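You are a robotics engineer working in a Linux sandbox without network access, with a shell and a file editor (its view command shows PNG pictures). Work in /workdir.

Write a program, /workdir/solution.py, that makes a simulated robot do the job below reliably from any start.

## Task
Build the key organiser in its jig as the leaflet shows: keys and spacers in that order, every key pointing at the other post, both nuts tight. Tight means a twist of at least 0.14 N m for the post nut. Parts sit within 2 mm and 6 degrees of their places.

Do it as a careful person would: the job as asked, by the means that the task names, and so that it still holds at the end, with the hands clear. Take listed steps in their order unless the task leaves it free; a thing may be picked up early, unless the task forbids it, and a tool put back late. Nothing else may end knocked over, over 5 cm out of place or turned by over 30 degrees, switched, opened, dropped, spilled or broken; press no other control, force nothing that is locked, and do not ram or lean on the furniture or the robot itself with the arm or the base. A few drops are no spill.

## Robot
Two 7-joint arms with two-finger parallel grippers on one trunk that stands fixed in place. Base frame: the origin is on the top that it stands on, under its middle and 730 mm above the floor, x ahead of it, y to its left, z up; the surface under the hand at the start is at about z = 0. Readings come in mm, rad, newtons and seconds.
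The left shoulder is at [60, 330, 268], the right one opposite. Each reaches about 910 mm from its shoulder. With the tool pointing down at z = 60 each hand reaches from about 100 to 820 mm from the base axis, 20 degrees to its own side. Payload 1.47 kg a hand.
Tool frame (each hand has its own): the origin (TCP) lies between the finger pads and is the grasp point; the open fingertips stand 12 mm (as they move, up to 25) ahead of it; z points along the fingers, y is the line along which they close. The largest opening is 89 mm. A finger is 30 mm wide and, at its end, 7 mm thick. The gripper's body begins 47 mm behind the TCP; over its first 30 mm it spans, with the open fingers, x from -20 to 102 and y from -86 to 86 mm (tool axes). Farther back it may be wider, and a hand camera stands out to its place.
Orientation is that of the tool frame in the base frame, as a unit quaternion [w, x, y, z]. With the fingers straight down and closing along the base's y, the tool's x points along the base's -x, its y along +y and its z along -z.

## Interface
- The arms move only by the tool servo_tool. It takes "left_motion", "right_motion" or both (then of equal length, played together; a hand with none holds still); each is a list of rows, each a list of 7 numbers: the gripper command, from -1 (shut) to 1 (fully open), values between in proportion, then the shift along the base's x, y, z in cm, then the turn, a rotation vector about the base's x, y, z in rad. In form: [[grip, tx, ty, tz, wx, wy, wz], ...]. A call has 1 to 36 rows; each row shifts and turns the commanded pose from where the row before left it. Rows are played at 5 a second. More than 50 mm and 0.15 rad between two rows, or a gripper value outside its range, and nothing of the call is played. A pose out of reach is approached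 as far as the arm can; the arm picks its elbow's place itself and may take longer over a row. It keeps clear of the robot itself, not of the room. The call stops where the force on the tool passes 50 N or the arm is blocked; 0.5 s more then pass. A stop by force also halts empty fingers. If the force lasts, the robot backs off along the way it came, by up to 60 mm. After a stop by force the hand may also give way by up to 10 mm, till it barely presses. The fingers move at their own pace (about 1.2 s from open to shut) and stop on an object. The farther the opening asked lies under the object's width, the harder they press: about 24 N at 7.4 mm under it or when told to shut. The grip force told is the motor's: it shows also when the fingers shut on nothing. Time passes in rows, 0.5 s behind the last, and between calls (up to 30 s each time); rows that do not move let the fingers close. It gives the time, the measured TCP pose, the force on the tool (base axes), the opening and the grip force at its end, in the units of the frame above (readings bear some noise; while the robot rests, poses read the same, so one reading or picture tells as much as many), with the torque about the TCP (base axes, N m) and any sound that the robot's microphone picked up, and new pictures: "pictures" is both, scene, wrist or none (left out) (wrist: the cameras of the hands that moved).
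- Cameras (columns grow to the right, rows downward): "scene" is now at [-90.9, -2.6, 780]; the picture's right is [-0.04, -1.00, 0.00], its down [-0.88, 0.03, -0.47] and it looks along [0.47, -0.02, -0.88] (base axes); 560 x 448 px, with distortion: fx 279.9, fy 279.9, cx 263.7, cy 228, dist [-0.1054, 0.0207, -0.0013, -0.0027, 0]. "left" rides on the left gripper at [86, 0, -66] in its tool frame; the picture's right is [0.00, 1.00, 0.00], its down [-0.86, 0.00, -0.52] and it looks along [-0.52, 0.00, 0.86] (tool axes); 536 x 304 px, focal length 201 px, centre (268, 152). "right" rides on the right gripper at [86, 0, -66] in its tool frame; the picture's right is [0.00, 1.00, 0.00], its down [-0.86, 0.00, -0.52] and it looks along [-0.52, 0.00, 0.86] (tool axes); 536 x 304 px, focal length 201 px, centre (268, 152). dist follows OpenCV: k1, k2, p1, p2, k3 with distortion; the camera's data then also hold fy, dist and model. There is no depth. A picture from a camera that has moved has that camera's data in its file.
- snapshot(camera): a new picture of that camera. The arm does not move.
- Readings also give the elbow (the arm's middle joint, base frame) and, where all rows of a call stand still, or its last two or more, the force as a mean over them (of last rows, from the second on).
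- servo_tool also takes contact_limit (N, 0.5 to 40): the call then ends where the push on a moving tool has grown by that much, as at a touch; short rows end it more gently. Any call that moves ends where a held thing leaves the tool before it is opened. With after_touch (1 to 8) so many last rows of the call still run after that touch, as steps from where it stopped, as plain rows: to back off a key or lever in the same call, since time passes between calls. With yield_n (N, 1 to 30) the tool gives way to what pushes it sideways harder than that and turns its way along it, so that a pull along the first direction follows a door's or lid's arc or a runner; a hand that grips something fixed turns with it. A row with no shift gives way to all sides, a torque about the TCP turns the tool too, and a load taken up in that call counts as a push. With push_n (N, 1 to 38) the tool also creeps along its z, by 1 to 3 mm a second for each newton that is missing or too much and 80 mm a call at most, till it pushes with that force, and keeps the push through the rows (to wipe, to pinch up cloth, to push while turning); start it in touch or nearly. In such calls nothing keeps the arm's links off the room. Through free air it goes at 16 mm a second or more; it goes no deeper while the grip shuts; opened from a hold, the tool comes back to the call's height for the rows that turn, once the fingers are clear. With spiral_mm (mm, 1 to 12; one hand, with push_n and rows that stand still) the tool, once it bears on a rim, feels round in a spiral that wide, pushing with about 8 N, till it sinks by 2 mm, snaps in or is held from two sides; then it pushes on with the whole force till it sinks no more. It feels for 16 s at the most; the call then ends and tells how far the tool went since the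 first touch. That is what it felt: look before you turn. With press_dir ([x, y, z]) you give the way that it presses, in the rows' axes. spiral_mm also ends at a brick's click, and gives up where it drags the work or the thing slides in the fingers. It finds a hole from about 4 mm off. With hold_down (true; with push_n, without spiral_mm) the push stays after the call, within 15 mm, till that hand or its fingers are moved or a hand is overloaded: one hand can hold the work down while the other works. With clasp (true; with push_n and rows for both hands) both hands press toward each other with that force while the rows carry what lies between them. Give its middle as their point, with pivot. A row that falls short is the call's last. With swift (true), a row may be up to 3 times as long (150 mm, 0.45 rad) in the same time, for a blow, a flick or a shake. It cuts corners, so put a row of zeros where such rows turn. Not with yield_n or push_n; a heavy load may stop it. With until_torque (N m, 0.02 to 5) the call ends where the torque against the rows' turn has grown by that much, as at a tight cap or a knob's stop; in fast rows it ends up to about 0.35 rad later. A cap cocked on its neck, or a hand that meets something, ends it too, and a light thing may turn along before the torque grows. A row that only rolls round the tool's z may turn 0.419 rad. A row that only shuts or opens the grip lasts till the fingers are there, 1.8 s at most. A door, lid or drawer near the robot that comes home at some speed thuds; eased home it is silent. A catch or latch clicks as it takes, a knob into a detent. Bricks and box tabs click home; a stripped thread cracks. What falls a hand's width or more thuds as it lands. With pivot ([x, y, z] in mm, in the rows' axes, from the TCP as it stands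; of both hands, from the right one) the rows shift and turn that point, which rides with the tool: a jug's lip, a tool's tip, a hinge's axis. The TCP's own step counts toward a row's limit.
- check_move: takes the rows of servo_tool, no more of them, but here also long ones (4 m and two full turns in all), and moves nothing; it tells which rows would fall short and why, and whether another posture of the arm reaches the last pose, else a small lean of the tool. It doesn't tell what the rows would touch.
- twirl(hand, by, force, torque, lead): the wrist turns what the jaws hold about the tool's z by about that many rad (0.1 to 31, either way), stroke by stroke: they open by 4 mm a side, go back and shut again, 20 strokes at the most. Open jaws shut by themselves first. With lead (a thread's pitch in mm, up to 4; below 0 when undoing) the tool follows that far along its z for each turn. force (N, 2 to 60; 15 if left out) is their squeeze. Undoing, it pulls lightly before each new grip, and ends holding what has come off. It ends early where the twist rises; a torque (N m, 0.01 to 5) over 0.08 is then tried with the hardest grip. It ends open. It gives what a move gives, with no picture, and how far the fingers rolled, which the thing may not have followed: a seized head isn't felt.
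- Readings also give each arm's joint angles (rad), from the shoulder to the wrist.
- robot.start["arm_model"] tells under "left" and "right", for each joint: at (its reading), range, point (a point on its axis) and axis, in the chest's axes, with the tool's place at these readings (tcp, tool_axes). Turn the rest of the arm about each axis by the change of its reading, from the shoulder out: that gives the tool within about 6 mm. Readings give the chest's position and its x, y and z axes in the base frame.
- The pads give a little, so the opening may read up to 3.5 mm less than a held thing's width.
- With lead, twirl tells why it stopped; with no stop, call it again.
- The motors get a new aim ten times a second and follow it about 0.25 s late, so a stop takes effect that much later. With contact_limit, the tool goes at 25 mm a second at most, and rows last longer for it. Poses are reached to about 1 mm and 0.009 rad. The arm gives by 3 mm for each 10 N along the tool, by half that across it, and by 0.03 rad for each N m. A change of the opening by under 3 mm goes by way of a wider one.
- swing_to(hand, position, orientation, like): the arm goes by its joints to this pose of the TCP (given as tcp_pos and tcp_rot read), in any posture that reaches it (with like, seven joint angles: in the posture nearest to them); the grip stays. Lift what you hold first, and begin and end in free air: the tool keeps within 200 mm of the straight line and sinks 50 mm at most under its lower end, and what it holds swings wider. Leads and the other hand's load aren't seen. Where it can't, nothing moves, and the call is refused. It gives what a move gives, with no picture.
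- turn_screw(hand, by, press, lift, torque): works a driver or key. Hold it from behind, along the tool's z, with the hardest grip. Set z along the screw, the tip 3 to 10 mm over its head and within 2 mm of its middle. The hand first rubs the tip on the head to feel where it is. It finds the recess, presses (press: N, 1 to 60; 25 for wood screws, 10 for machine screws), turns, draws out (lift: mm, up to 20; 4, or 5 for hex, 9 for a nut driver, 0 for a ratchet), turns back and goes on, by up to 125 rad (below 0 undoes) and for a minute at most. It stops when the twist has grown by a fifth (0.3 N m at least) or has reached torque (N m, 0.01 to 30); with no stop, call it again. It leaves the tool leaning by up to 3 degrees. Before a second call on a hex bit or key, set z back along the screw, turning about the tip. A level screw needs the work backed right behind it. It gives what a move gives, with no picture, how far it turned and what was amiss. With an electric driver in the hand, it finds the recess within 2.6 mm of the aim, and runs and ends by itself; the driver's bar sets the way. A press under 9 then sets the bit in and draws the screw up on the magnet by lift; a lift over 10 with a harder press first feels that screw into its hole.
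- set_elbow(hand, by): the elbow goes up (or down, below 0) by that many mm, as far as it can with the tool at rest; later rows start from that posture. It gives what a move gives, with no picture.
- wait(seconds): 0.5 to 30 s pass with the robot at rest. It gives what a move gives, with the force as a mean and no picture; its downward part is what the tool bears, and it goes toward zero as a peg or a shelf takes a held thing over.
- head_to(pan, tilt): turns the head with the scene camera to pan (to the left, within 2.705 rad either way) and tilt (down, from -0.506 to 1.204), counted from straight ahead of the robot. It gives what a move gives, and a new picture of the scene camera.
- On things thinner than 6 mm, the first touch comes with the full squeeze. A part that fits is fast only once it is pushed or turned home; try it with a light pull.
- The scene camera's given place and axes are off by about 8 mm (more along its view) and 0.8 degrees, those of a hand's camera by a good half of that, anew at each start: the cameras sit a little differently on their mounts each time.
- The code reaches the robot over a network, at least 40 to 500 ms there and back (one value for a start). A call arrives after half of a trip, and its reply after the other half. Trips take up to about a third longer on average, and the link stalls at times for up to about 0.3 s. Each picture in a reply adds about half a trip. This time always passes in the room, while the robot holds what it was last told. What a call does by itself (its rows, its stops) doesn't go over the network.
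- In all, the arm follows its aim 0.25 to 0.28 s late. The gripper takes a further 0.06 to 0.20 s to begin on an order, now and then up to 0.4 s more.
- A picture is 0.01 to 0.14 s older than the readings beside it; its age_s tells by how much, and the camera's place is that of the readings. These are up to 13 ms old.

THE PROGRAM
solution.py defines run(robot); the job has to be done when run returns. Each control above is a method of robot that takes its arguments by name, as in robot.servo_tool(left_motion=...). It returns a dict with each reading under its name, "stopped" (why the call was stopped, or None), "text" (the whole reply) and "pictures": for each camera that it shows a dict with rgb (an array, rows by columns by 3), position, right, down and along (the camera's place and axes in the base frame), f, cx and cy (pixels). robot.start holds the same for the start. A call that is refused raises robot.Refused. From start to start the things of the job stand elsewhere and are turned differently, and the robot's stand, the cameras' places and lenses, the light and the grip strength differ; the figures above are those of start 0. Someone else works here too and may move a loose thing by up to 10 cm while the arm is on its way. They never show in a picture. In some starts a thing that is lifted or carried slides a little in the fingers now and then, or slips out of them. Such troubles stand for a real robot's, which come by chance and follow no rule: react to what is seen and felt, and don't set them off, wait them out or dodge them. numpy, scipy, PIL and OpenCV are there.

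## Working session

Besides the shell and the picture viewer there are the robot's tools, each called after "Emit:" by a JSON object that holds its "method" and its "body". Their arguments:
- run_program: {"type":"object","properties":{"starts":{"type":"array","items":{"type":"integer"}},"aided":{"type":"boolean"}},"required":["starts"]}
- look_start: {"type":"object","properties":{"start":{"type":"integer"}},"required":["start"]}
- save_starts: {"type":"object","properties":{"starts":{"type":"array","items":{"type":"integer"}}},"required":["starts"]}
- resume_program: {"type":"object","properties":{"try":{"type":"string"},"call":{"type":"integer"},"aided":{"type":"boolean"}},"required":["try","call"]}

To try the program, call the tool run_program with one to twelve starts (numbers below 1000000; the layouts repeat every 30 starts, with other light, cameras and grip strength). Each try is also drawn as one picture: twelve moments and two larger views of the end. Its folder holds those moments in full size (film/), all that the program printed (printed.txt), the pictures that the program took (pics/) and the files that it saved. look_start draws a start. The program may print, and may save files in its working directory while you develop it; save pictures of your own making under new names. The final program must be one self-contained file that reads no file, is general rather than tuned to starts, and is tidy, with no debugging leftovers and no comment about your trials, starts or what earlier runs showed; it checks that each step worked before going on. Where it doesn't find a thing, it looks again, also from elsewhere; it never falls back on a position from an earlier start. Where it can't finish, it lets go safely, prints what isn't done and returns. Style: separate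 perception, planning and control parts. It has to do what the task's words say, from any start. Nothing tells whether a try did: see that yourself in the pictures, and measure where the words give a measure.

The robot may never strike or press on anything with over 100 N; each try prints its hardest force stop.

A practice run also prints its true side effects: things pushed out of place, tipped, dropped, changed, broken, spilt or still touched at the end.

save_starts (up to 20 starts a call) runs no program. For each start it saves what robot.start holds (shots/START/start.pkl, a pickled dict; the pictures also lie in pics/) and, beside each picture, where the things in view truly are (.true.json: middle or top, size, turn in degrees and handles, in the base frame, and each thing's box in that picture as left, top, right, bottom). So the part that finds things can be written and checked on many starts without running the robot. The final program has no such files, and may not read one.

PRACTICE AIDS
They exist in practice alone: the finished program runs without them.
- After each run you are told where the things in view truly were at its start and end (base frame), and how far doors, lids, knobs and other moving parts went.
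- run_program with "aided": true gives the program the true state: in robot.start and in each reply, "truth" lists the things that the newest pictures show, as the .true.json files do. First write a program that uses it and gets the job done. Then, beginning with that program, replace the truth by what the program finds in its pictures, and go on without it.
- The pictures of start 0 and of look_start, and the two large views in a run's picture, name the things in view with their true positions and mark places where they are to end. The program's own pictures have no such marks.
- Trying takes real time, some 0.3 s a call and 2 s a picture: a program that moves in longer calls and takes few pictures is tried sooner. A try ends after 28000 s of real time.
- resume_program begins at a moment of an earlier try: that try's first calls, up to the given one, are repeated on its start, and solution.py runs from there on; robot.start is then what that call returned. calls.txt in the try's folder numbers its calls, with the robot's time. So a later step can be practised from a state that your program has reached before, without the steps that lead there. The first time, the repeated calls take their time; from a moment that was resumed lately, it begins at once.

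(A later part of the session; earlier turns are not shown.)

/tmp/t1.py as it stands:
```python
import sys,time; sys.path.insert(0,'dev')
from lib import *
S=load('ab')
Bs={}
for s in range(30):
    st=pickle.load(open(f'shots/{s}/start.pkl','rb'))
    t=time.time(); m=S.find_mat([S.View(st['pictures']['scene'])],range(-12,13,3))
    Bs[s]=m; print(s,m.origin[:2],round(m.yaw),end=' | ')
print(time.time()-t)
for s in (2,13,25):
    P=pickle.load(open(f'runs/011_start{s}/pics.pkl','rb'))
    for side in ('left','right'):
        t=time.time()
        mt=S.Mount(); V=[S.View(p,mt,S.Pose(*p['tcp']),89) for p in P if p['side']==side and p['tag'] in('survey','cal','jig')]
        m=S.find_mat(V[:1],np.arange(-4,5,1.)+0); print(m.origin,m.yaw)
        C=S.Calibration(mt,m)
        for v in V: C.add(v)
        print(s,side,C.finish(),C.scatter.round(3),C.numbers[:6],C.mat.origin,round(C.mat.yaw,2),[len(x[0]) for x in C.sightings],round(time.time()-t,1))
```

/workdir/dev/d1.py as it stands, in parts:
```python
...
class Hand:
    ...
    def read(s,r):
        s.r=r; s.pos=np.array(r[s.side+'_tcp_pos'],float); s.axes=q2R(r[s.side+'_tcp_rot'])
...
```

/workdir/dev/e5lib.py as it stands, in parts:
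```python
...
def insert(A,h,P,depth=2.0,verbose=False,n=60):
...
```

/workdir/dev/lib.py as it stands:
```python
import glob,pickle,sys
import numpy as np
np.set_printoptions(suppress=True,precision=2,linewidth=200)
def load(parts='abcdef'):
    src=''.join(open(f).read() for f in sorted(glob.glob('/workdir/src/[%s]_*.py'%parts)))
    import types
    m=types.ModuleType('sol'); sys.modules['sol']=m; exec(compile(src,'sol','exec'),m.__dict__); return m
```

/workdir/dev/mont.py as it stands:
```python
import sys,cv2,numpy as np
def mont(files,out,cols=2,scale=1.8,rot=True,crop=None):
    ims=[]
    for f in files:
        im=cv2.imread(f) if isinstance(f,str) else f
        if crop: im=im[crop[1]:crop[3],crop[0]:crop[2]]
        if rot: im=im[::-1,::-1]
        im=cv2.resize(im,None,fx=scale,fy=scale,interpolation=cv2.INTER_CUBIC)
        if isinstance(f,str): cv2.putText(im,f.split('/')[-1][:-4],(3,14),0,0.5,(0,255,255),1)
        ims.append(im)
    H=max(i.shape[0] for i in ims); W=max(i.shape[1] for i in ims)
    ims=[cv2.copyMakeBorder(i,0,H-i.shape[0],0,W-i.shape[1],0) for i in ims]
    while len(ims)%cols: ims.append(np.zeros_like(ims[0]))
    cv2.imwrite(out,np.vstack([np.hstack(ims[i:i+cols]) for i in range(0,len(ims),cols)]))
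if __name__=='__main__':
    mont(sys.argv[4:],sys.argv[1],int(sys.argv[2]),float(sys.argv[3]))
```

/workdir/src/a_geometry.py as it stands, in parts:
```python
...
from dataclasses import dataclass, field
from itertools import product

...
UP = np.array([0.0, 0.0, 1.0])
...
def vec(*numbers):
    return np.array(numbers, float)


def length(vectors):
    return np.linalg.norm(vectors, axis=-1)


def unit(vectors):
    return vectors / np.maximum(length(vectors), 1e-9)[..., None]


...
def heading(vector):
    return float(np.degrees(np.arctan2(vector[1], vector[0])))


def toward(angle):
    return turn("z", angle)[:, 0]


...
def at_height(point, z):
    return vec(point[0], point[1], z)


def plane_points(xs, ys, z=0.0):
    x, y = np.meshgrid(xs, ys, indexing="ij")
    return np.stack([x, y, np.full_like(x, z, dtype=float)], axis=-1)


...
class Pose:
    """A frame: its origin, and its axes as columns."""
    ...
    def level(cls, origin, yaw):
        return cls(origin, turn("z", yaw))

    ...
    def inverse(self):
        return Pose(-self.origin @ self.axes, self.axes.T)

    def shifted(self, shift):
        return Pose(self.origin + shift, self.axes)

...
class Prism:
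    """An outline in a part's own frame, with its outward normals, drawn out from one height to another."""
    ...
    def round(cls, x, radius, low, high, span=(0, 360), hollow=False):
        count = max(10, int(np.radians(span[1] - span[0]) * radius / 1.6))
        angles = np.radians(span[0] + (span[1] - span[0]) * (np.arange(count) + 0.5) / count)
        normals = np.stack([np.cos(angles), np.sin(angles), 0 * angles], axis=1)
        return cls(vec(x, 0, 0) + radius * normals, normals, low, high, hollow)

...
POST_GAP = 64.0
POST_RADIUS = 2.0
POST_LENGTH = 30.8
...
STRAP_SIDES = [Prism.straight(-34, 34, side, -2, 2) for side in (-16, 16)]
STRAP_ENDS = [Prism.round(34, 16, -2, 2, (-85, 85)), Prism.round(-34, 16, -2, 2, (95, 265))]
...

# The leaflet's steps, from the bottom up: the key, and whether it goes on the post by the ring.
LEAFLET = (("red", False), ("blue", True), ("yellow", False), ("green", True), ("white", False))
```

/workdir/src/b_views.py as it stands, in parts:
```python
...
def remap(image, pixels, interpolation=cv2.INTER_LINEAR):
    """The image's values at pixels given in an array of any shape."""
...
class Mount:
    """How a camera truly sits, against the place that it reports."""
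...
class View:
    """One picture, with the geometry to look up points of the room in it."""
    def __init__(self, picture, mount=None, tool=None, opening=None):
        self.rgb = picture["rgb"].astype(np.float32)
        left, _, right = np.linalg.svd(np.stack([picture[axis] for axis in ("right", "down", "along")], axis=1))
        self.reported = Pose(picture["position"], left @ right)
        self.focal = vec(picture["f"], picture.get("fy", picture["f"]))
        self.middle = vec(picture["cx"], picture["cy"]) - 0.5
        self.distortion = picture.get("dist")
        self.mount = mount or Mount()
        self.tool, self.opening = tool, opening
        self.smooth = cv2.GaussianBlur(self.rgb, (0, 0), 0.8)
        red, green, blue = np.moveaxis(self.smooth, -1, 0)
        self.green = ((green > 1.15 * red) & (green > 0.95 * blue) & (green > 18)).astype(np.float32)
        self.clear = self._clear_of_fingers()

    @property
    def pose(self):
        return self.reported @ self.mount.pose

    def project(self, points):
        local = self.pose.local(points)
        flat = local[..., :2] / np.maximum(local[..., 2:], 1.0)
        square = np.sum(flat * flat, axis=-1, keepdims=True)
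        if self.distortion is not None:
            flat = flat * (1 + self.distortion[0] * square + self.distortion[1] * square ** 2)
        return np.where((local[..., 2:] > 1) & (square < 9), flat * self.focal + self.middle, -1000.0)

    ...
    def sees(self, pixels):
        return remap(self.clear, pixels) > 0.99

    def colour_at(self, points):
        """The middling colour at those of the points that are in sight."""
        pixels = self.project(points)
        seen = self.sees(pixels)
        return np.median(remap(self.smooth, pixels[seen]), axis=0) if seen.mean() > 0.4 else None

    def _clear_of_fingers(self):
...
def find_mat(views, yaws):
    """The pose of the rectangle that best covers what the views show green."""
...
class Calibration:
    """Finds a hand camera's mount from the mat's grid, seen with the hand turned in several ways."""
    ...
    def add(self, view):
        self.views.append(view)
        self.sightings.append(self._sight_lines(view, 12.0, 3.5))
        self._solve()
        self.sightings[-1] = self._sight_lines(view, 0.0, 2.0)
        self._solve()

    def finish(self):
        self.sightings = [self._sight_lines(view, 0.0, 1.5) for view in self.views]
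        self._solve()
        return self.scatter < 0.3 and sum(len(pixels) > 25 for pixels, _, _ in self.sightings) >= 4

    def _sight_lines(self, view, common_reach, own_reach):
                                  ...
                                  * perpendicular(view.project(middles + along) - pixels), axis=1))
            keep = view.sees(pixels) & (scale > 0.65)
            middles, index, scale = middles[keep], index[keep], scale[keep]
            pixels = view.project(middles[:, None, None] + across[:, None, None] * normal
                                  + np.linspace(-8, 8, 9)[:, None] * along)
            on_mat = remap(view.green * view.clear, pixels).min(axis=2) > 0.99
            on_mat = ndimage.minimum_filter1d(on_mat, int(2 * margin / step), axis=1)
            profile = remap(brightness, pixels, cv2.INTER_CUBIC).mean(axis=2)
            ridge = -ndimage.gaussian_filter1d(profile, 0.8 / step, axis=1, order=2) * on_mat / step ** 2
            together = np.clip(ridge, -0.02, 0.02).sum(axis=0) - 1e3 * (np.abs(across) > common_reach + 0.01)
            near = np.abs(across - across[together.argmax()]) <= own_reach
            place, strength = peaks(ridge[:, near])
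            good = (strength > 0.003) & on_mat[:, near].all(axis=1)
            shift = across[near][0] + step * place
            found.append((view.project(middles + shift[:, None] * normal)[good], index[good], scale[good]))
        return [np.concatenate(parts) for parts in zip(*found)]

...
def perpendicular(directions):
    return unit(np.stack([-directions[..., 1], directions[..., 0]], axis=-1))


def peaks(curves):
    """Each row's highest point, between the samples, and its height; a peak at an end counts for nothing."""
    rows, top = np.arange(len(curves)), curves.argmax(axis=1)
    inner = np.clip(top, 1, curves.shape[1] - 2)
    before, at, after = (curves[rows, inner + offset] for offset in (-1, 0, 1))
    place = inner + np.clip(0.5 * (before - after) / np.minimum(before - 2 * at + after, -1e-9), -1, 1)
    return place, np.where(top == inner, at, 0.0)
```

```bash
cd /workdir; cat > /tmp/t2.py <<'E'
import sys,time,cv2; sys.path.insert(0,'dev')
from lib import *
from scipy import ndimage as ndi
from scipy.signal import find_peaks
S=load('ab')
for s in (13,2):
  P=pickle.load(open(f'runs/011_start{s}/pics.pkl','rb'))
  for side,sg in (('right',-1),('left',1)):
    V=[S.View(p,None,S.Pose(*p['tcp']),89) for p in P if p['side']==side and p['tag'] in('survey',)]
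    v=V[0]; ys=np.arange(50,400,.25)*sg; xs=np.arange(-130,-70,1.)
    pts=S.plane_points(xs+350,ys+46,15.); im=S.remap(v.rgb,v.project(pts),cv2.INTER_CUBIC)
    pr=np.median(np.log(im.mean(2)+5),0); r=-ndi.gaussian_filter1d(pr,3,order=2)*16
    k,_=find_peaks(r,height=.004); print(s,side,ys[k],'edge',ys[np.argmax(np.abs(np.diff(np.median(im[...,0]/im[...,1].clip(1),0)))[1000:1300])+1000])
    m=S.find_mat(V,[0]); print(m.origin)
E
python /tmp/t2.py
```

```text
13 right [ -53.25  -55.5   -61.25  -61.75  -68.5   -72.75  -73.75  -77.5   -81.    -83.75  -86.25  -89.75  -94.    -98.    -99.5  -102.5  -107.75 -110.5  -113.25 -115.75 -119.5  -124.25 -126.75 -128.5
 -131.   -133.   -135.75 -137.75 -141.   -145.75 -150.   -152.75 -156.75 -160.75 -163.5  -167.   -171.25 -175.   -178.75 -181.25 -184.25 -187.25 -189.75 -193.   -196.75 -201.   -203.5  -208.
 -213.   -216.25 -218.75 -223.25 -227.25 -230.   -233.   -234.75 -237.25 -240.5  -242.5  -245.25 -248.75 -253.25 -256.25 -259.   -262.   -264.75 -268.   -270.75 -275.   -279.   -282.5  -285.5
 -291.   -293.5  -296.5  -300.25 -308.25 -311.25 -313.5  -316.5  -318.5  -321.25 -325.75 -330.25 -334.75 -337.   -341.   -346.   -352.75 -357.75 -363.   -364.75 -367.5  -369.75 -371.5  -375.
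 -378.25 -381.75 -384.75 -387.25 -391.   -393.75 -396.25] edge -351.0
[348.  44.  15.]
13 left [ 52.    54.25  57.    61.75  64.75  68.    70.    72.5   74.75  81.75  86.25  88.5   90.    93.5   98.25 100.5  106.25 112.   116.   118.75 121.5  131.5  136.75 141.75 145.5  148.5  155.5  162.
 165.   168.25 174.   180.   184.5  186.5  190.25 193.   196.25 200.75 205.25 212.5  214.25 217.   219.   221.25 223.25 229.5  234.   236.75 239.75 242.5  245.5  249.75 253.75 259.5  263.25 266.25
 268.75 271.25 274.5  278.5  282.   285.5  288.25 290.75 292.75 298.25 303.5  309.   312.   314.25 317.75 322.75 328.25 331.   334.   337.75 342.25 347.75 353.5  357.25 358.75 364.25 368.25 371.
 373.75 380.25 382.5  385.75 390.   393.5  396.75] edge 352.25
[360.  46.  15.]
2 right [ -51.75  -52.75  -56.    -60.25  -63.25  -66.25  -71.    -75.25  -78.25  -83.25  -85.25  -88.75  -91.75  -96.5  -100.75 -104.75 -107.25 -109.75 -111.25 -117.   -121.25 -127.75 -131.25 -134.
 -136.75 -139.   -141.5  -146.   -150.   -153.   -155.5  -157.75 -160.25 -163.   -167.5  -171.75 -176.   -177.75 -179.75 -181.75 -185.5  -189.25 -192.5  -196.75 -201.75 -203.75 -207.25 -209.5
 -212.5  -214.25 -218.   -222.   -226.25 -228.5  -231.   -233.75 -236.75 -240.25 -247.25 -251.75 -256.25 -258.75 -260.75 -263.5  -264.75 -268.25 -272.25 -277.25 -280.5  -282.   -284.5  -287.75
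 -292.25 -297.   -302.25 -305.5  -309.   -312.   -313.75 -316.   -321.75 -326.   -329.75 -331.75 -336.75 -342.5  -347.5  -351.5  -357.75 -362.25 -367.25 -371.5  -375.5  -379.   -381.75 -384.75
 -387.5  -390.75 -396.25 -398.25] edge -345.75
[358.  50.  15.]
2 left [ 54.    56.5   60.75  63.5   65.75  68.    74.    80.5   84.75  86.5   89.25  92.75  99.5  105.25 106.75 109.25 114.   117.25 119.75 125.   129.5  133.25 136.   141.   144.25 149.5  154.5  160.
 163.   167.   170.   174.25 178.25 184.   187.75 190.   192.25 195.5  200.25 205.25 209.75 211.75 213.25 216.25 219.   224.75 229.75 233.   235.5  237.5  240.75 242.5  245.25 249.5  255.25 259.
 260.75 263.5  264.75 267.25 274.75 281.25 285.5  288.25 291.   293.5  295.75 300.   305.25 309.75 312.75 315.75 319.   321.25 325.   328.5  331.5  334.75 339.5  345.25 350.75 355.5  357.   361.
 365.5  369.   372.75 376.25 380.5  383.5  385.75 388.75 391.   393.   395.   397.75] edge 348.25
[350.  44.  15.]
```

```bash
cd /workdir; python - <<'E'
s=open('src/b_views.py').read()
s=s.replace("""            ridge = -ndimage.gaussian_filter1d(profile, 0.8 / step, axis=1, order=2) * on_mat / step ** 2
            together = np.clip(ridge, -0.02, 0.02)""","""            fine, coarse = (ndimage.gaussian_filter1d(profile, width / step, axis=1) for width in (0.6, 1.5))
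            ridge = (fine - coarse) * on_mat
            together = np.clip(ridge, -0.02, 0.02)""").replace("strength > 0.003","strength > 0.004")
open('src/b_views.py','w').write(s)
E
sed -i 's/^for s in range(30):/for s in range(1):/' /tmp/t1.py; python /tmp/t1.py
```

```text
0 [344.  24.] 0 | 0.5233726501464844
[348.78  41.92  15.  ] -1.0
2 left True 0.179 [ 0.06  0.63  0.91 -0.05  0.03 -0.46] [349.92  45.48  14.42] -0.04 [207, 141, 92, 162, 164, 107, 161] 2.2
[358.  50.  15.] 0.0
2 right True 0.149 [-1.68 -5.79  1.26  0.16 -0.26 -0.24] [349.29  45.96  15.36] -0.01 [182, 155, 109, 174, 79, 121, 146] 2.4
[360.  46.  15.] 0.0
13 left True 0.139 [-4.67 -4.42 -2.41  0.23  0.01 -0.56] [350.18  46.02  14.7 ] -0.01 [193, 141, 99, 161, 160, 112, 154] 2.3
[348.  44.  15.] 0.0
13 right True 0.145 [-0.49  0.26  7.92  0.15 -0.35 -0.23] [349.63  46.28  15.25] 0.01 [164, 129, 94, 153, 61, 101, 152] 2.6
[354. -56.  15.] 0.0
25 left True 0.141 [ 1.02  0.66 -2.93  0.01 -0.41 -0.26] [350.01 -53.82  14.74] 0.07 [216, 145, 98, 163, 177, 104, 166] 2.2
[350. -52.  15.] 0.0
25 right True 0.111 [-1.37  1.22  0.41  0.07  0.09  0.39] [349.64 -53.9   15.49] 0.04 [197, 152, 105, 181, 71, 119, 173] 2.3
```

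```bash
cd /workdir; python - <<'E'
s=open('src/b_views.py').read()
s=s.replace("""        self.clear = self._clear_of_fingers()
""","""        self.clear = self._clear_of_fingers()
        on_mat = self.green * self.clear > 0
        self.mat_colour = np.median(self.rgb[on_mat], axis=0) if on_mat.sum() > 500 else vec(65, 92, 80)
""")
s=s.replace("""    def project(self, points):""","""    @cached_property
    def tones(self):
        \"\"\"The picture with the mat's own hue damped, so that shadows on it count for little.\"\"\"
        hue = unit(self.mat_colour)
        return (self.rgb - 0.7 * (self.rgb @ hue)[..., None] * hue).astype(np.float32)

    @cached_property
    def slopes(self):
        \"\"\"The squares and the product of the tones' slopes along the rows and the columns.\"\"\"
        down, right = np.gradient(cv2.GaussianBlur(self.tones, (0, 0), 0.9), axis=(0, 1))
        return np.stack([(a * b).sum(axis=2) for a, b in ((right, right), (right, down), (down, down))], axis=2)

    def project(self, points):""")
open('src/b_views.py','w').write(s)
s=open('src/a_geometry.py').read()
s=s.replace("from itertools import product","from functools import cached_property\nfrom itertools import product")
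s=s.replace("return cls(vec(x, 0, 0) + radius * normals, normals, low, high, hollow)","return cls(vec(x, 0, 0) + radius * normals, normals, low, high, hollow, radius)")
s=s.replace("# The leaflet's","""POST_SHAPE = [Prism.round(0, POST_RADIUS, -7, 0)]
BACK_SHAPE = [Prism(rim.points, rim.normals, -POST_LENGTH, -POST_LENGTH) for rim in STRAP_SIDES + STRAP_ENDS]
POSTS_SHAPE = [Prism.round(x, POST_RADIUS, -7, 0) for x in (-POST_GAP / 2, POST_GAP / 2)]

# The leaflet's""")
open('src/a_geometry.py','w').write(s)
E
cat > src/c_outlines.py <<'E'


# ======================================================================================
# Perception: fitting a known outline to the edges in pictures
# ======================================================================================

def visible_edges(shape, pose, eye):
    """Points on the edges of a shape that an eye can see, and the edges' directions there."""
    eye = pose.local(eye)
    points, directions = [], []
    for prism in shape:
        facing = (np.sum((eye - prism.points) * prism.normals, axis=1) > 0) & (not prism.hollow)
        for z, face_shows in ((prism.high, eye[2] > prism.high), (prism.low, eye[2] < prism.low)):
            shown = facing | face_shows
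            points.append(prism.points[shown] + z * UP)
            directions.append(np.cross(UP, prism.normals[shown]))
            if prism.high == prism.low:
                break
        if prism.high - prism.low > 5:
            middle = prism.points.mean(axis=0)
            sight = at_height(eye - middle, 0)
            if length(sight) > 2 * prism.radius + 0.2 * abs(eye[2]):
                opening = np.degrees(np.arccos(prism.radius / length(sight)))
                heights = np.linspace(prism.low + 1, prism.high - 1, 6)
                for side in (-1, 1):
                    points.append(middle + prism.radius * toward(heading(sight) + side * opening) + np.outer(heights, UP))
                    directions.append(np.tile(UP, (len(heights), 1)))
    return pose.place(np.concatenate(points)), np.concatenate(directions) @ pose.axes.T


def edge_scores(view, shape, pose, shifts):
    """For each shift of the pose: how well the picture's edges follow the shape's, and how much is in sight."""
    points, directions = visible_edges(shape, pose, view.pose.origin)
    u, v = perpendicular(view.project(points + directions) - view.project(points)).T
    pixels = view.project(points + shifts[:, None])
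    xx, xy, yy = np.moveaxis(remap(view.slopes, pixels), -1, 0)
    across = np.sqrt(np.maximum(xx * u * u + 2 * xy * u * v + yy * v * v, 0))
    along = np.sqrt(np.maximum(xx * v * v - 2 * xy * u * v + yy * u * u, 0))
    seen = view.sees(pixels)
    return ((across - along) / (across + along + 2.0) * seen).mean(axis=1), seen.mean(axis=1)


def search_outline(views, shape, poses, shifts):
    """The best of the poses, each tried at every shift, and its score from 0 to 1."""
    best = (-np.inf, None)
    for pose in poses:
        total, seen = np.sum([edge_scores(view, shape, pose, shifts) for view in views], axis=0)
        scores = total / np.maximum(seen, 0.6 * len(views))
        if scores.max() > best[0]:
            best = (scores.max(), pose.shifted(shifts[scores.argmax()]))
    return best[1], best[0]


def shifts_within(reach, step, heights=(0.0,)):
    offsets = np.arange(-reach, reach + step / 2, step)
    return np.concatenate([plane_points(offsets, offsets, z).reshape(-1, 3) for z in heights])


def refine_outline(views, shape, pose, spread, axes=np.eye(3)):
    """Draws the pose onto the edges near it. Spread tells how far it may shift along and turn about the axes."""
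    spread = np.array(spread, float)
    free = spread > 0
    start, numbers = pose, np.zeros(free.sum())

    def moved(values):
        twist = np.zeros(6)
        twist[free] = values
        return Pose(start.origin + axes @ twist[:3],
                    Rotation.from_rotvec(axes @ twist[3:], degrees=True).as_matrix() @ start.axes)

    for reach in (2.5, 1.5, 1.25):
        matches = [match_edges(view, shape, pose, reach) for view in views]

        def misses(values):
            trial = moved(values)
            return np.concatenate([weight * np.sum((view.project(trial.place(local)) - pixels) * normals, axis=1)
                                   for view, (local, pixels, normals, weight) in zip(views, matches)]
                                  + [0.5 * values / spread[free]])

        numbers = least_squares(misses, numbers, loss="soft_l1", f_scale=0.4, max_nfev=15).x
        pose = moved(numbers)
    return pose, search_outline(views, shape, [pose], np.zeros((1, 3)))[1]


def match_edges(view, shape, pose, reach):
    """For points on the shape's edges: the pixel of the nearest true edge, its normal, and a weight."""
    points, directions = visible_edges(shape, pose, view.pose.origin)
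    pixels = view.project(points)
    normals = perpendicular(view.project(points + directions) - pixels)
    step = 0.25
    across = np.arange(-reach - 2, reach + 2.01, step)
    band = (pixels[:, None, None] + across[:, None, None] * normals[:, None, None]
            + np.arange(-1.0, 2.0)[:, None] * perpendicular(normals)[:, None, None])
    profile = remap(view.tones, band, cv2.INTER_CUBIC).mean(axis=2)
    near = np.abs(across) <= reach
    slope = length(np.gradient(ndimage.gaussian_filter1d(profile, 0.5 / step, axis=1), step, axis=1))
    place, strength = peaks(slope[:, near])
    weight = strength / (strength + 3.0) * view.sees(band[:, near, 1]).all(axis=1)
    return pose.local(points), pixels + (step * place - reach)[:, None] * normals, normals, weight
E
cat >> dev/lib.py <<'E'
def calib(S,P,side,tags=('survey','cal','jig')):
    mt=S.Mount(); Q=[p for p in P if p['side']==side]
    V=[S.View(p,mt,S.Pose(*p['tcp']),p.get('opening',89)) for p in Q]
    for v,p in zip(V,Q): v.tag=p.get('tag'); v.truth=p.get('truth')
    W=[v for v in V if v.tag in tags]
    C=S.Calibration(mt,S.find_mat(W[:1],[0]))
    for v in W: C.add(v)
    C.finish(); return C,V
def overlay(S,v,shape,pose,size=60,k=5,gain=.7,centre=None):
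    import cv2
    c=v.project(pose.origin if centre is None else centre); c=np.round(c)
    im=cv2.getRectSubPix(v.rgb,(size,size),(float(c[0])-.5,float(c[1])-.5)); o=c-size/2
    im=(255*(im.clip(0,255)/255)**gain).astype(np.uint8)[...,::-1]; im=cv2.resize(im,None,fx=k,fy=k,interpolation=cv2.INTER_CUBIC)
    if shape is not None:
      for u in v.project(S.visible_edges(shape,pose,v.pose.origin)[0]):
        cv2.circle(im,tuple(int(round(a)) for a in (u-o+.5)*k-.5),1,(0,255,255),-1)
    return im[::-1,::-1].copy()
E
cat > /tmp/t3.py <<'E'
import sys,time,cv2; sys.path.insert(0,'dev')
from lib import *
from mont import mont
S=load('abc'); ims=[]
for s,B in ((2,(350,46,0)),(13,(350,46,0)),(25,(350,-54,0))):
    P=pickle.load(open(f'runs/011_start{s}/pics.pkl','rb')); B=np.array(B)
    for side in ('left','right'):
        C,V=calib(S,P,side); W=[v for v in V if v.tag=='jig' and abs(v.tool.origin[1]-B[1])<50]
        z=C.mat.origin[2]+S.BACK_HEIGHT+S.POST_LENGTH
        t=time.time()
        p,sc=S.search_outline(W,S.BACK_SHAPE+S.POSTS_SHAPE,[S.Pose.level(B+[0,0,z],y) for y in (87,90,93)],S.shifts_within(12,1))
        out=[]
        for sh in (S.BACK_SHAPE,S.POSTS_SHAPE):
            q,sc=S.refine_outline(W,sh,p,(3,3,2,0,0,3)); out+=[q.origin-B,round(q.yaw,2),round(sc,2)]
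        print(s,side,'mat',C.mat.origin-B,*out,round(time.time()-t,1))
        if s==13: ims+=[overlay(S,v,S.BACK_SHAPE+S.POSTS_SHAPE,q,130,3,centre=q.origin-[0,0,15]) for v in W]
        parts=[(S.KEY,x) for x in ((60,197.3),(-60,197.3),(0,247.3),(-60,297.3))] if side=='left' else [(S.SPACER,x) for x in ((0,-217),(0,-272),(60,-190),(60,-245))]
        v=V[0]
        for kind,x in parts:
            g=B+[*x,C.mat.origin[2]+10.2]
            p,sc=S.search_outline([v],kind.shape,[S.Pose.level(g,-90)],S.shifts_within(4,1))
            q,sc=S.refine_outline([v],kind.shape,p,(3,3,0,0,0,3*(kind is S.KEY)))
            print('    ',q.origin-g,round(q.yaw,1),round(sc,2),end='')
            if s==2 and len(ims)<5 and x[0]==0: ims.append(overlay(S,v,kind.shape,q,65,6,centre=q.origin-[0,12*(kind is S.KEY),0]))
        print()
mont(ims,'view/a.png',4,1,rot=False)
E
python /tmp/t3.py
```

```text
2 left mat [-0.08 -0.52 14.43] [-5.19  0.19 68.57] 90.65 0.46 [-4.6   0.22 67.44] 89.96 0.27 0.2
     [ 0.22 -0.53  0.  ] -90.5 0.8     [ 0.16 -0.59  0.  ] -90.3 0.73     [ 0.33 -0.55  0.  ] -89.9 0.78     [ 0.42 -0.74  0.  ] -90.1 0.54
2 right mat [-0.71 -0.04 15.36] [-4.86 -0.28 68.53] 90.89 0.48 [-5.32  0.28 68.38] 90.04 0.37 0.1
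     [-0.81 -0.12  0.  ] -90.0 0.57     [-0.77  0.15  0.  ] -90.0 0.57     [-0.89 -0.49  0.  ] -90.0 0.52     [-0.98 -0.19  0.  ] -90.0 0.5
13 left mat [ 0.18  0.02 14.7 ] [-4.98  0.51 69.32] 90.23 0.44 [-4.55  0.63 67.82] 89.83 0.26 0.3
     [ 0.44 -0.14  0.  ] -90.5 0.8     [ 0.47 -0.22  0.  ] -90.2 0.72     [ 0.48 -0.22  0.  ] -89.6 0.76     [ 0.55 -0.53  0.  ] -89.9 0.52
13 right mat [-0.37  0.28 15.25] [-5.   -0.11 68.35] 90.27 0.48 [-5.09  0.73 68.25] 89.95 0.37 0.1
     [-0.35  0.28  0.  ] -90.0 0.54     [-0.31  0.49  0.  ] -90.0 0.52     [-0.4   0.12  0.  ] -90.0 0.49     [-0.53  0.05  0.  ] -90.0 0.48
25 left mat [ 0.01  0.18 14.74] [-5.36  0.88 68.98] 90.71 0.47 [-4.59  0.61 68.02] 89.91 0.25 0.3
     [-0.1   0.04  0.  ] -90.5 0.82     [-0.11 -0.27  0.  ] -90.1 0.75     [-0.12 -0.16  0.  ] -90.1 0.81     [-0.15 -0.54  0.  ] -90.2 0.6
25 right mat [-0.36  0.1  15.49] [-5.12 -0.05 69.15] 90.66 0.51 [-5.33  1.63 69.28] 90.05 0.28 0.2
     [-0.35 -0.21  0.  ] -90.0 0.6     [-0.19 -0.11  0.  ] -90.0 0.57     [-0.48 -0.3   0.  ] -90.0 0.54     [-0.32 -0.14  0.  ] -90.0 0.52
```

View /workdir/view/a.png

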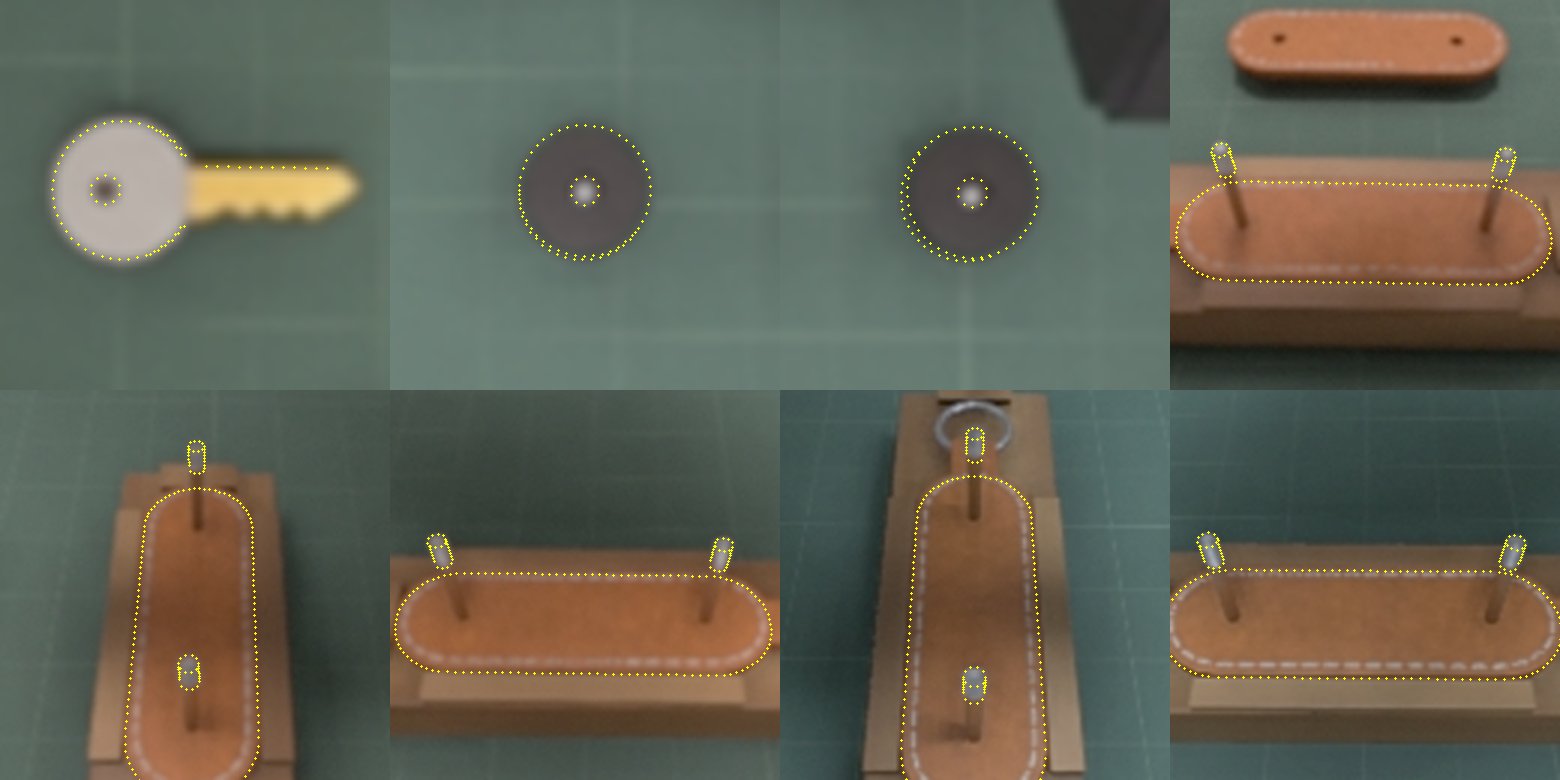

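```bash
cd /workdir; cat > /tmp/t4.py <<'E'
import sys,time,cv2; sys.path.insert(0,'dev')
from lib import *
from mont import mont
S=load('abc'); ims=[]
D=[]
for s,B in ((2,(350,46,0)),(13,(350,46,0)),(25,(350,-54,0))):
    P=pickle.load(open(f'runs/011_start{s}/pics.pkl','rb')); B=np.array(B)
    for side in ('left','right'):
        C,V=calib(S,P,side); W=[v for v in V if v.tag=='jig' and abs(v.tool.origin[1]-B[1])<50]; D.append((s,side,B,C,W))
for r,lo,hi in ((2,-7,0),(1.7,-7,0),(1.7,-7.5,-1),(1.9,-7.5,-1),(1.6,-8,-0.5)):
    o=[]
    for s,side,B,C,W in D:
        sh=[S.Prism.round(x,r,lo,hi) for x in (-32,32)]
        q,sc=S.refine_outline(W,sh,S.Pose.level(B+[-5,0,69.2],90),(3,3,2,0,0,3)); o.append([*(q.origin-B-[-5,0,69.2]),q.yaw-90,sc])
    o=np.array(o); print(r,lo,hi,'mean',o.mean(0),'sd',o.std(0))
# in hand
P6=pickle.load(open('runs/006_start0/pics.pkl','rb')); P=pickle.load(open('runs/008_start0/pics.pkl','rb'))
print(len(P6),set(p['side'] for p in P6))
for side in ('left','right'):
    Q=[p for p in P if p['side']==side]
    mt=S.Mount(); V=[S.View(p,mt,S.Pose(*p['tcp']),40) for p in Q]
    C=S.Calibration(mt,S.Pose.level((350,46,15),0))
    W=[S.View(p,mt,S.Pose(*p['tcp']),89) for p in P6 if p['side']==side][:10]
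    for v in W+V: C.add(v)
    C.finish(); print(side,C.scatter,C.numbers[:10])
    for i in range(0,12,2):
        kind=(S.KEY if i<10 else S.COVER) if side=='left' else (S.SPACER if i<10 else S.NUT)
        v=S.View(Q[i],mt,S.Pose(*Q[i]['tcp']),kind.width-1)
        g=v.tool@S.Pose((0,0,22.1 if kind is not S.NUT else 22.5),np.diag([1,-1,-1.]))
        p,sc0=S.search_outline([v],kind.shape,[g],np.outer(np.arange(-3,3.1,.5),v.tool.axes[:,0]))
        q,sc=S.refine_outline([v],kind.shape,p,(3,.5,0,0,0,3*(kind.period>0)),v.tool.axes)
        l=v.tool.inverse()@q; print(kind.name,l.origin,round(l.yaw,1),round(sc,2))
        if i in(0,2,8,10): ims.append(overlay(S,v,kind.shape,q,*((78,5) if kind is not S.COVER else (130,3)),centre=q.place([9*(kind.period>0),0,0]),gain=.55))
mont(ims,'view/a.png',4,1,rot=False)
E
python /tmp/t4.py
```

```text
2 -7 0 mean [ 0.08  0.41 -1.11 -0.04  0.31] sd [0.33 0.15 0.38 0.08 0.05]
1.7 -7 0 mean [ 0.05  0.52 -0.91  0.03  0.34] sd [0.29 0.23 0.48 0.08 0.04]
1.7 -7.5 -1 mean [ 0.06  0.52 -0.12  0.03  0.34] sd [0.31 0.21 0.51 0.06 0.05]
1.9 -7.5 -1 mean [ 0.08  0.41 -0.22 -0.01  0.33] sd [0.31 0.17 0.43 0.05 0.06]
1.6 -8 -0.5 mean [-0.01  0.55 -0.13  0.05  0.34] sd [0.29 0.3  0.47 0.13 0.03]
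31 {'left', 'right'}
left 0.13606338252456718 [ 1.57  0.7   2.61  0.1   0.23  0.17 -0.35 -0.92  2.08 -0.01]
key [-0.39  0.04 22.1 ] 0.9 0.53
key [-0.72  0.46 22.1 ] 0.9 0.46
key [-1.74  0.17 22.1 ] 0.5 0.48
key [-1.49  0.13 22.1 ] 2.5 0.53
key [-1.89 -0.01 22.1 ] 0.9 0.43
cover [-0.52 -0.08 22.1 ] 0.4 0.63
right 0.14797122143239405 [-0.23 -0.78  3.22 -0.05  0.21  0.53 -0.26  0.08  0.83 -0.01]
spacer [ 2.84  0.18 22.1 ] -0.0 0.23
spacer [ 0.49 -0.06 22.1 ] -0.0 0.27
spacer [ 0.62  0.18 22.1 ] -0.0 0.33
spacer [-0.64 -0.02 22.1 ] -0.0 0.28
spacer [ 2.77 -0.   22.1 ] -0.0 0.32
nut [ 0.35 -0.03 22.5 ] -0.0 0.15
```

View /workdir/view/a.png

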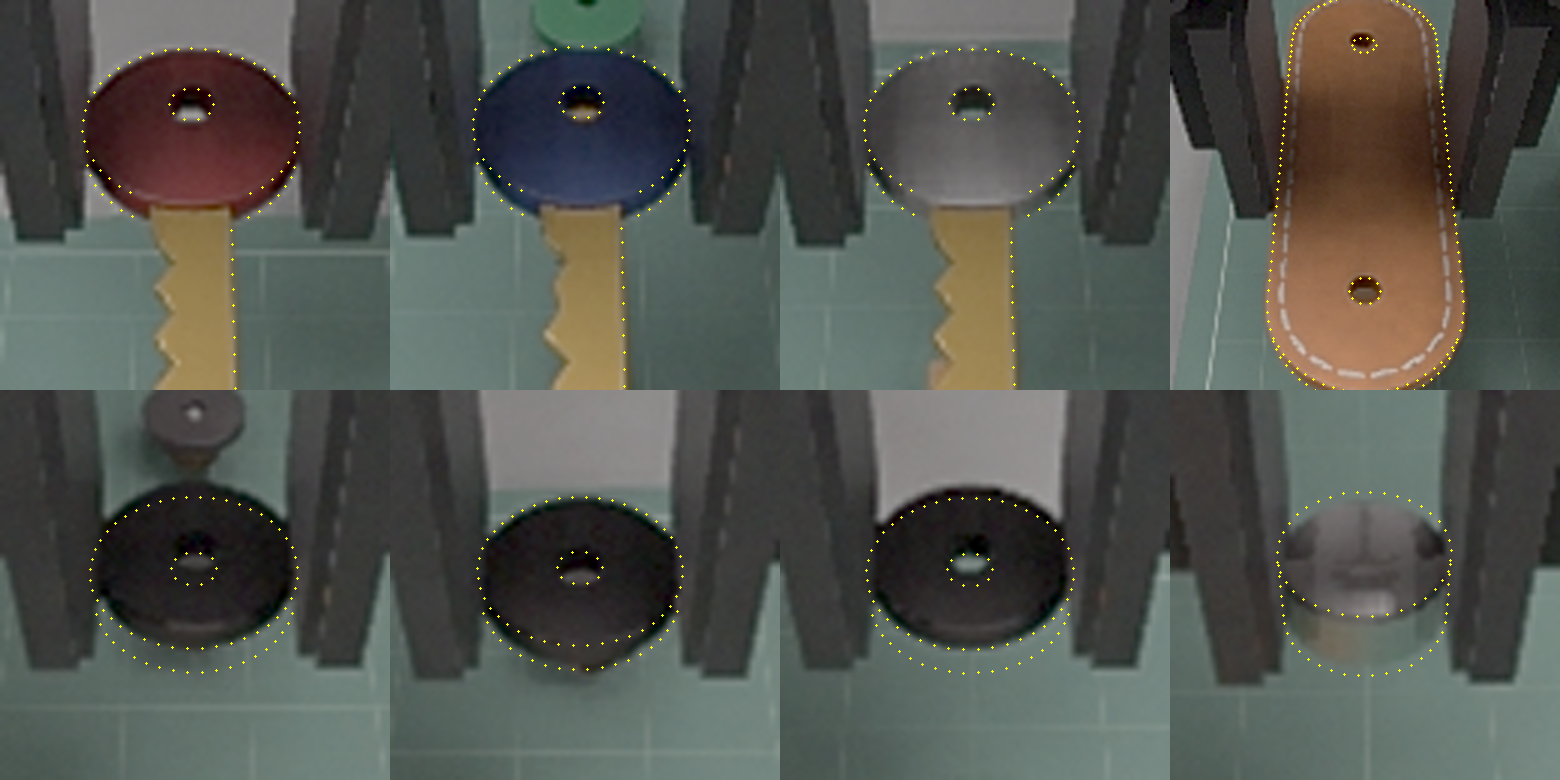

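```bash
cd /workdir; cat > /tmp/t5.py <<'E'
import sys,time,cv2,json,glob; sys.path.insert(0,'dev')
from lib import *
S=load('abc')
from collections import defaultdict
D=defaultdict(list)
K={'red':(60,297.3),'blue':(-60,197.3),'yellow':(60,197.3),'green':(-60,297.3),'white':(0,247.3)}
for s in range(30):
    st=pickle.load(open(f'shots/{s}/start.pkl','rb'))
    j=json.load(open(glob.glob(f'shots/{s}/**/*scene*.true.json',recursive=True)[0])); j=j['things'] if isinstance(j,dict) else j
    B=np.array([t['centre'] for t in j if 'work board' in t['name']][0]); B[2]=27.2
    for side in ('left','right'):
        v=S.View(st['pictures'][side],None,S.Pose(st[side+'_tcp_pos'],S.Rotation.from_quat(np.roll(st[side+'_tcp_rot'],-1)).as_matrix()),89)
        ring=np.array([S.toward(a)*7 for a in range(0,360,30)])
        for name,x in list(K.items())+[('spacer',x) for x in ((60,-190),(60,-245),(0,-217),(0,-272))]+[('cover',(-95,0)),('wood',(-5,-105))]:
            g=B+[*x,0]
            if not v.sees(v.project(g+ring*3)).all() or S.length(g-v.pose.origin)>520: continue
            kind=S.KEY if name in K else S.SPACER if name=='spacer' else S.COVER
            p,sc=S.search_outline([v],kind.shape,[S.Pose.level(g,-90)],S.shifts_within(14,1))
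            if name=='wood': p=S.Pose(p.origin*0+g); 
            elif sc<.25: continue
            D[name].append(np.log(v.colour_at(p.origin+ring)/v.mat_colour))
            if name in K: D['brass'].append(np.log(v.colour_at(p.place([[x,1,0] for x in range(18,36,2)]))/v.mat_colour))
        D['mat'].append(np.log(v.mat_colour))
for k,a in D.items():
    a=np.array(a); l=a.mean(1); c=a-l[:,None]
    print(k,len(a),'lum',np.percentile(l,[0,10,50,90,100]),'chroma',np.median(c,0),'dev',np.percentile(S.length(c-np.median(c,0)),[50,90,100]))
E
python /tmp/t5.py
```

```text
red 28 lum [-0.44 -0.38 -0.27 -0.16 -0.08] chroma [ 0.88 -0.47 -0.4 ] dev [0.03 0.08 0.13]
brass 98 lum [-0.14  0.06  0.35  0.63  0.84] chroma [ 0.53  0.02 -0.55] dev [0.04 0.09 0.33]
yellow 29 lum [0.11 0.18 0.33 0.4  0.43] chroma [ 0.64  0.16 -0.8 ] dev [0.04 0.1  0.19]
mat 60 lum [3.78 4.2  4.36 4.5  4.59] chroma [-0.15  0.13  0.02] dev [0.04 0.07 0.12]
spacer 153 lum [-0.94 -0.75 -0.61 -0.37 -0.26] chroma [ 0.19 -0.15 -0.05] dev [0.01 0.03 0.07]
cover 4 lum [0.22 0.22 0.24 0.29 0.3 ] chroma [ 0.69 -0.14 -0.55] dev [0.02 0.05 0.07]
wood 43 lum [-0.8  -0.1  -0.03  0.03  0.14] chroma [ 0.01 -0.01 -0.01] dev [0.01 0.05 0.58]
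white 21 lum [0.74 0.78 0.82 0.85 0.86] chroma [ 0.17 -0.14 -0.03] dev [0.01 0.01 0.02]
blue 11 lum [-0.06 -0.04  0.1   0.14  0.15] chroma [-0.15 -0.23  0.38] dev [0.04 0.15 0.16]
green 9 lum [-0.22 -0.19 -0.15 -0.12 -0.11] chroma [-0.11  0.17 -0.06] dev [0.02 0.04 0.04]
```

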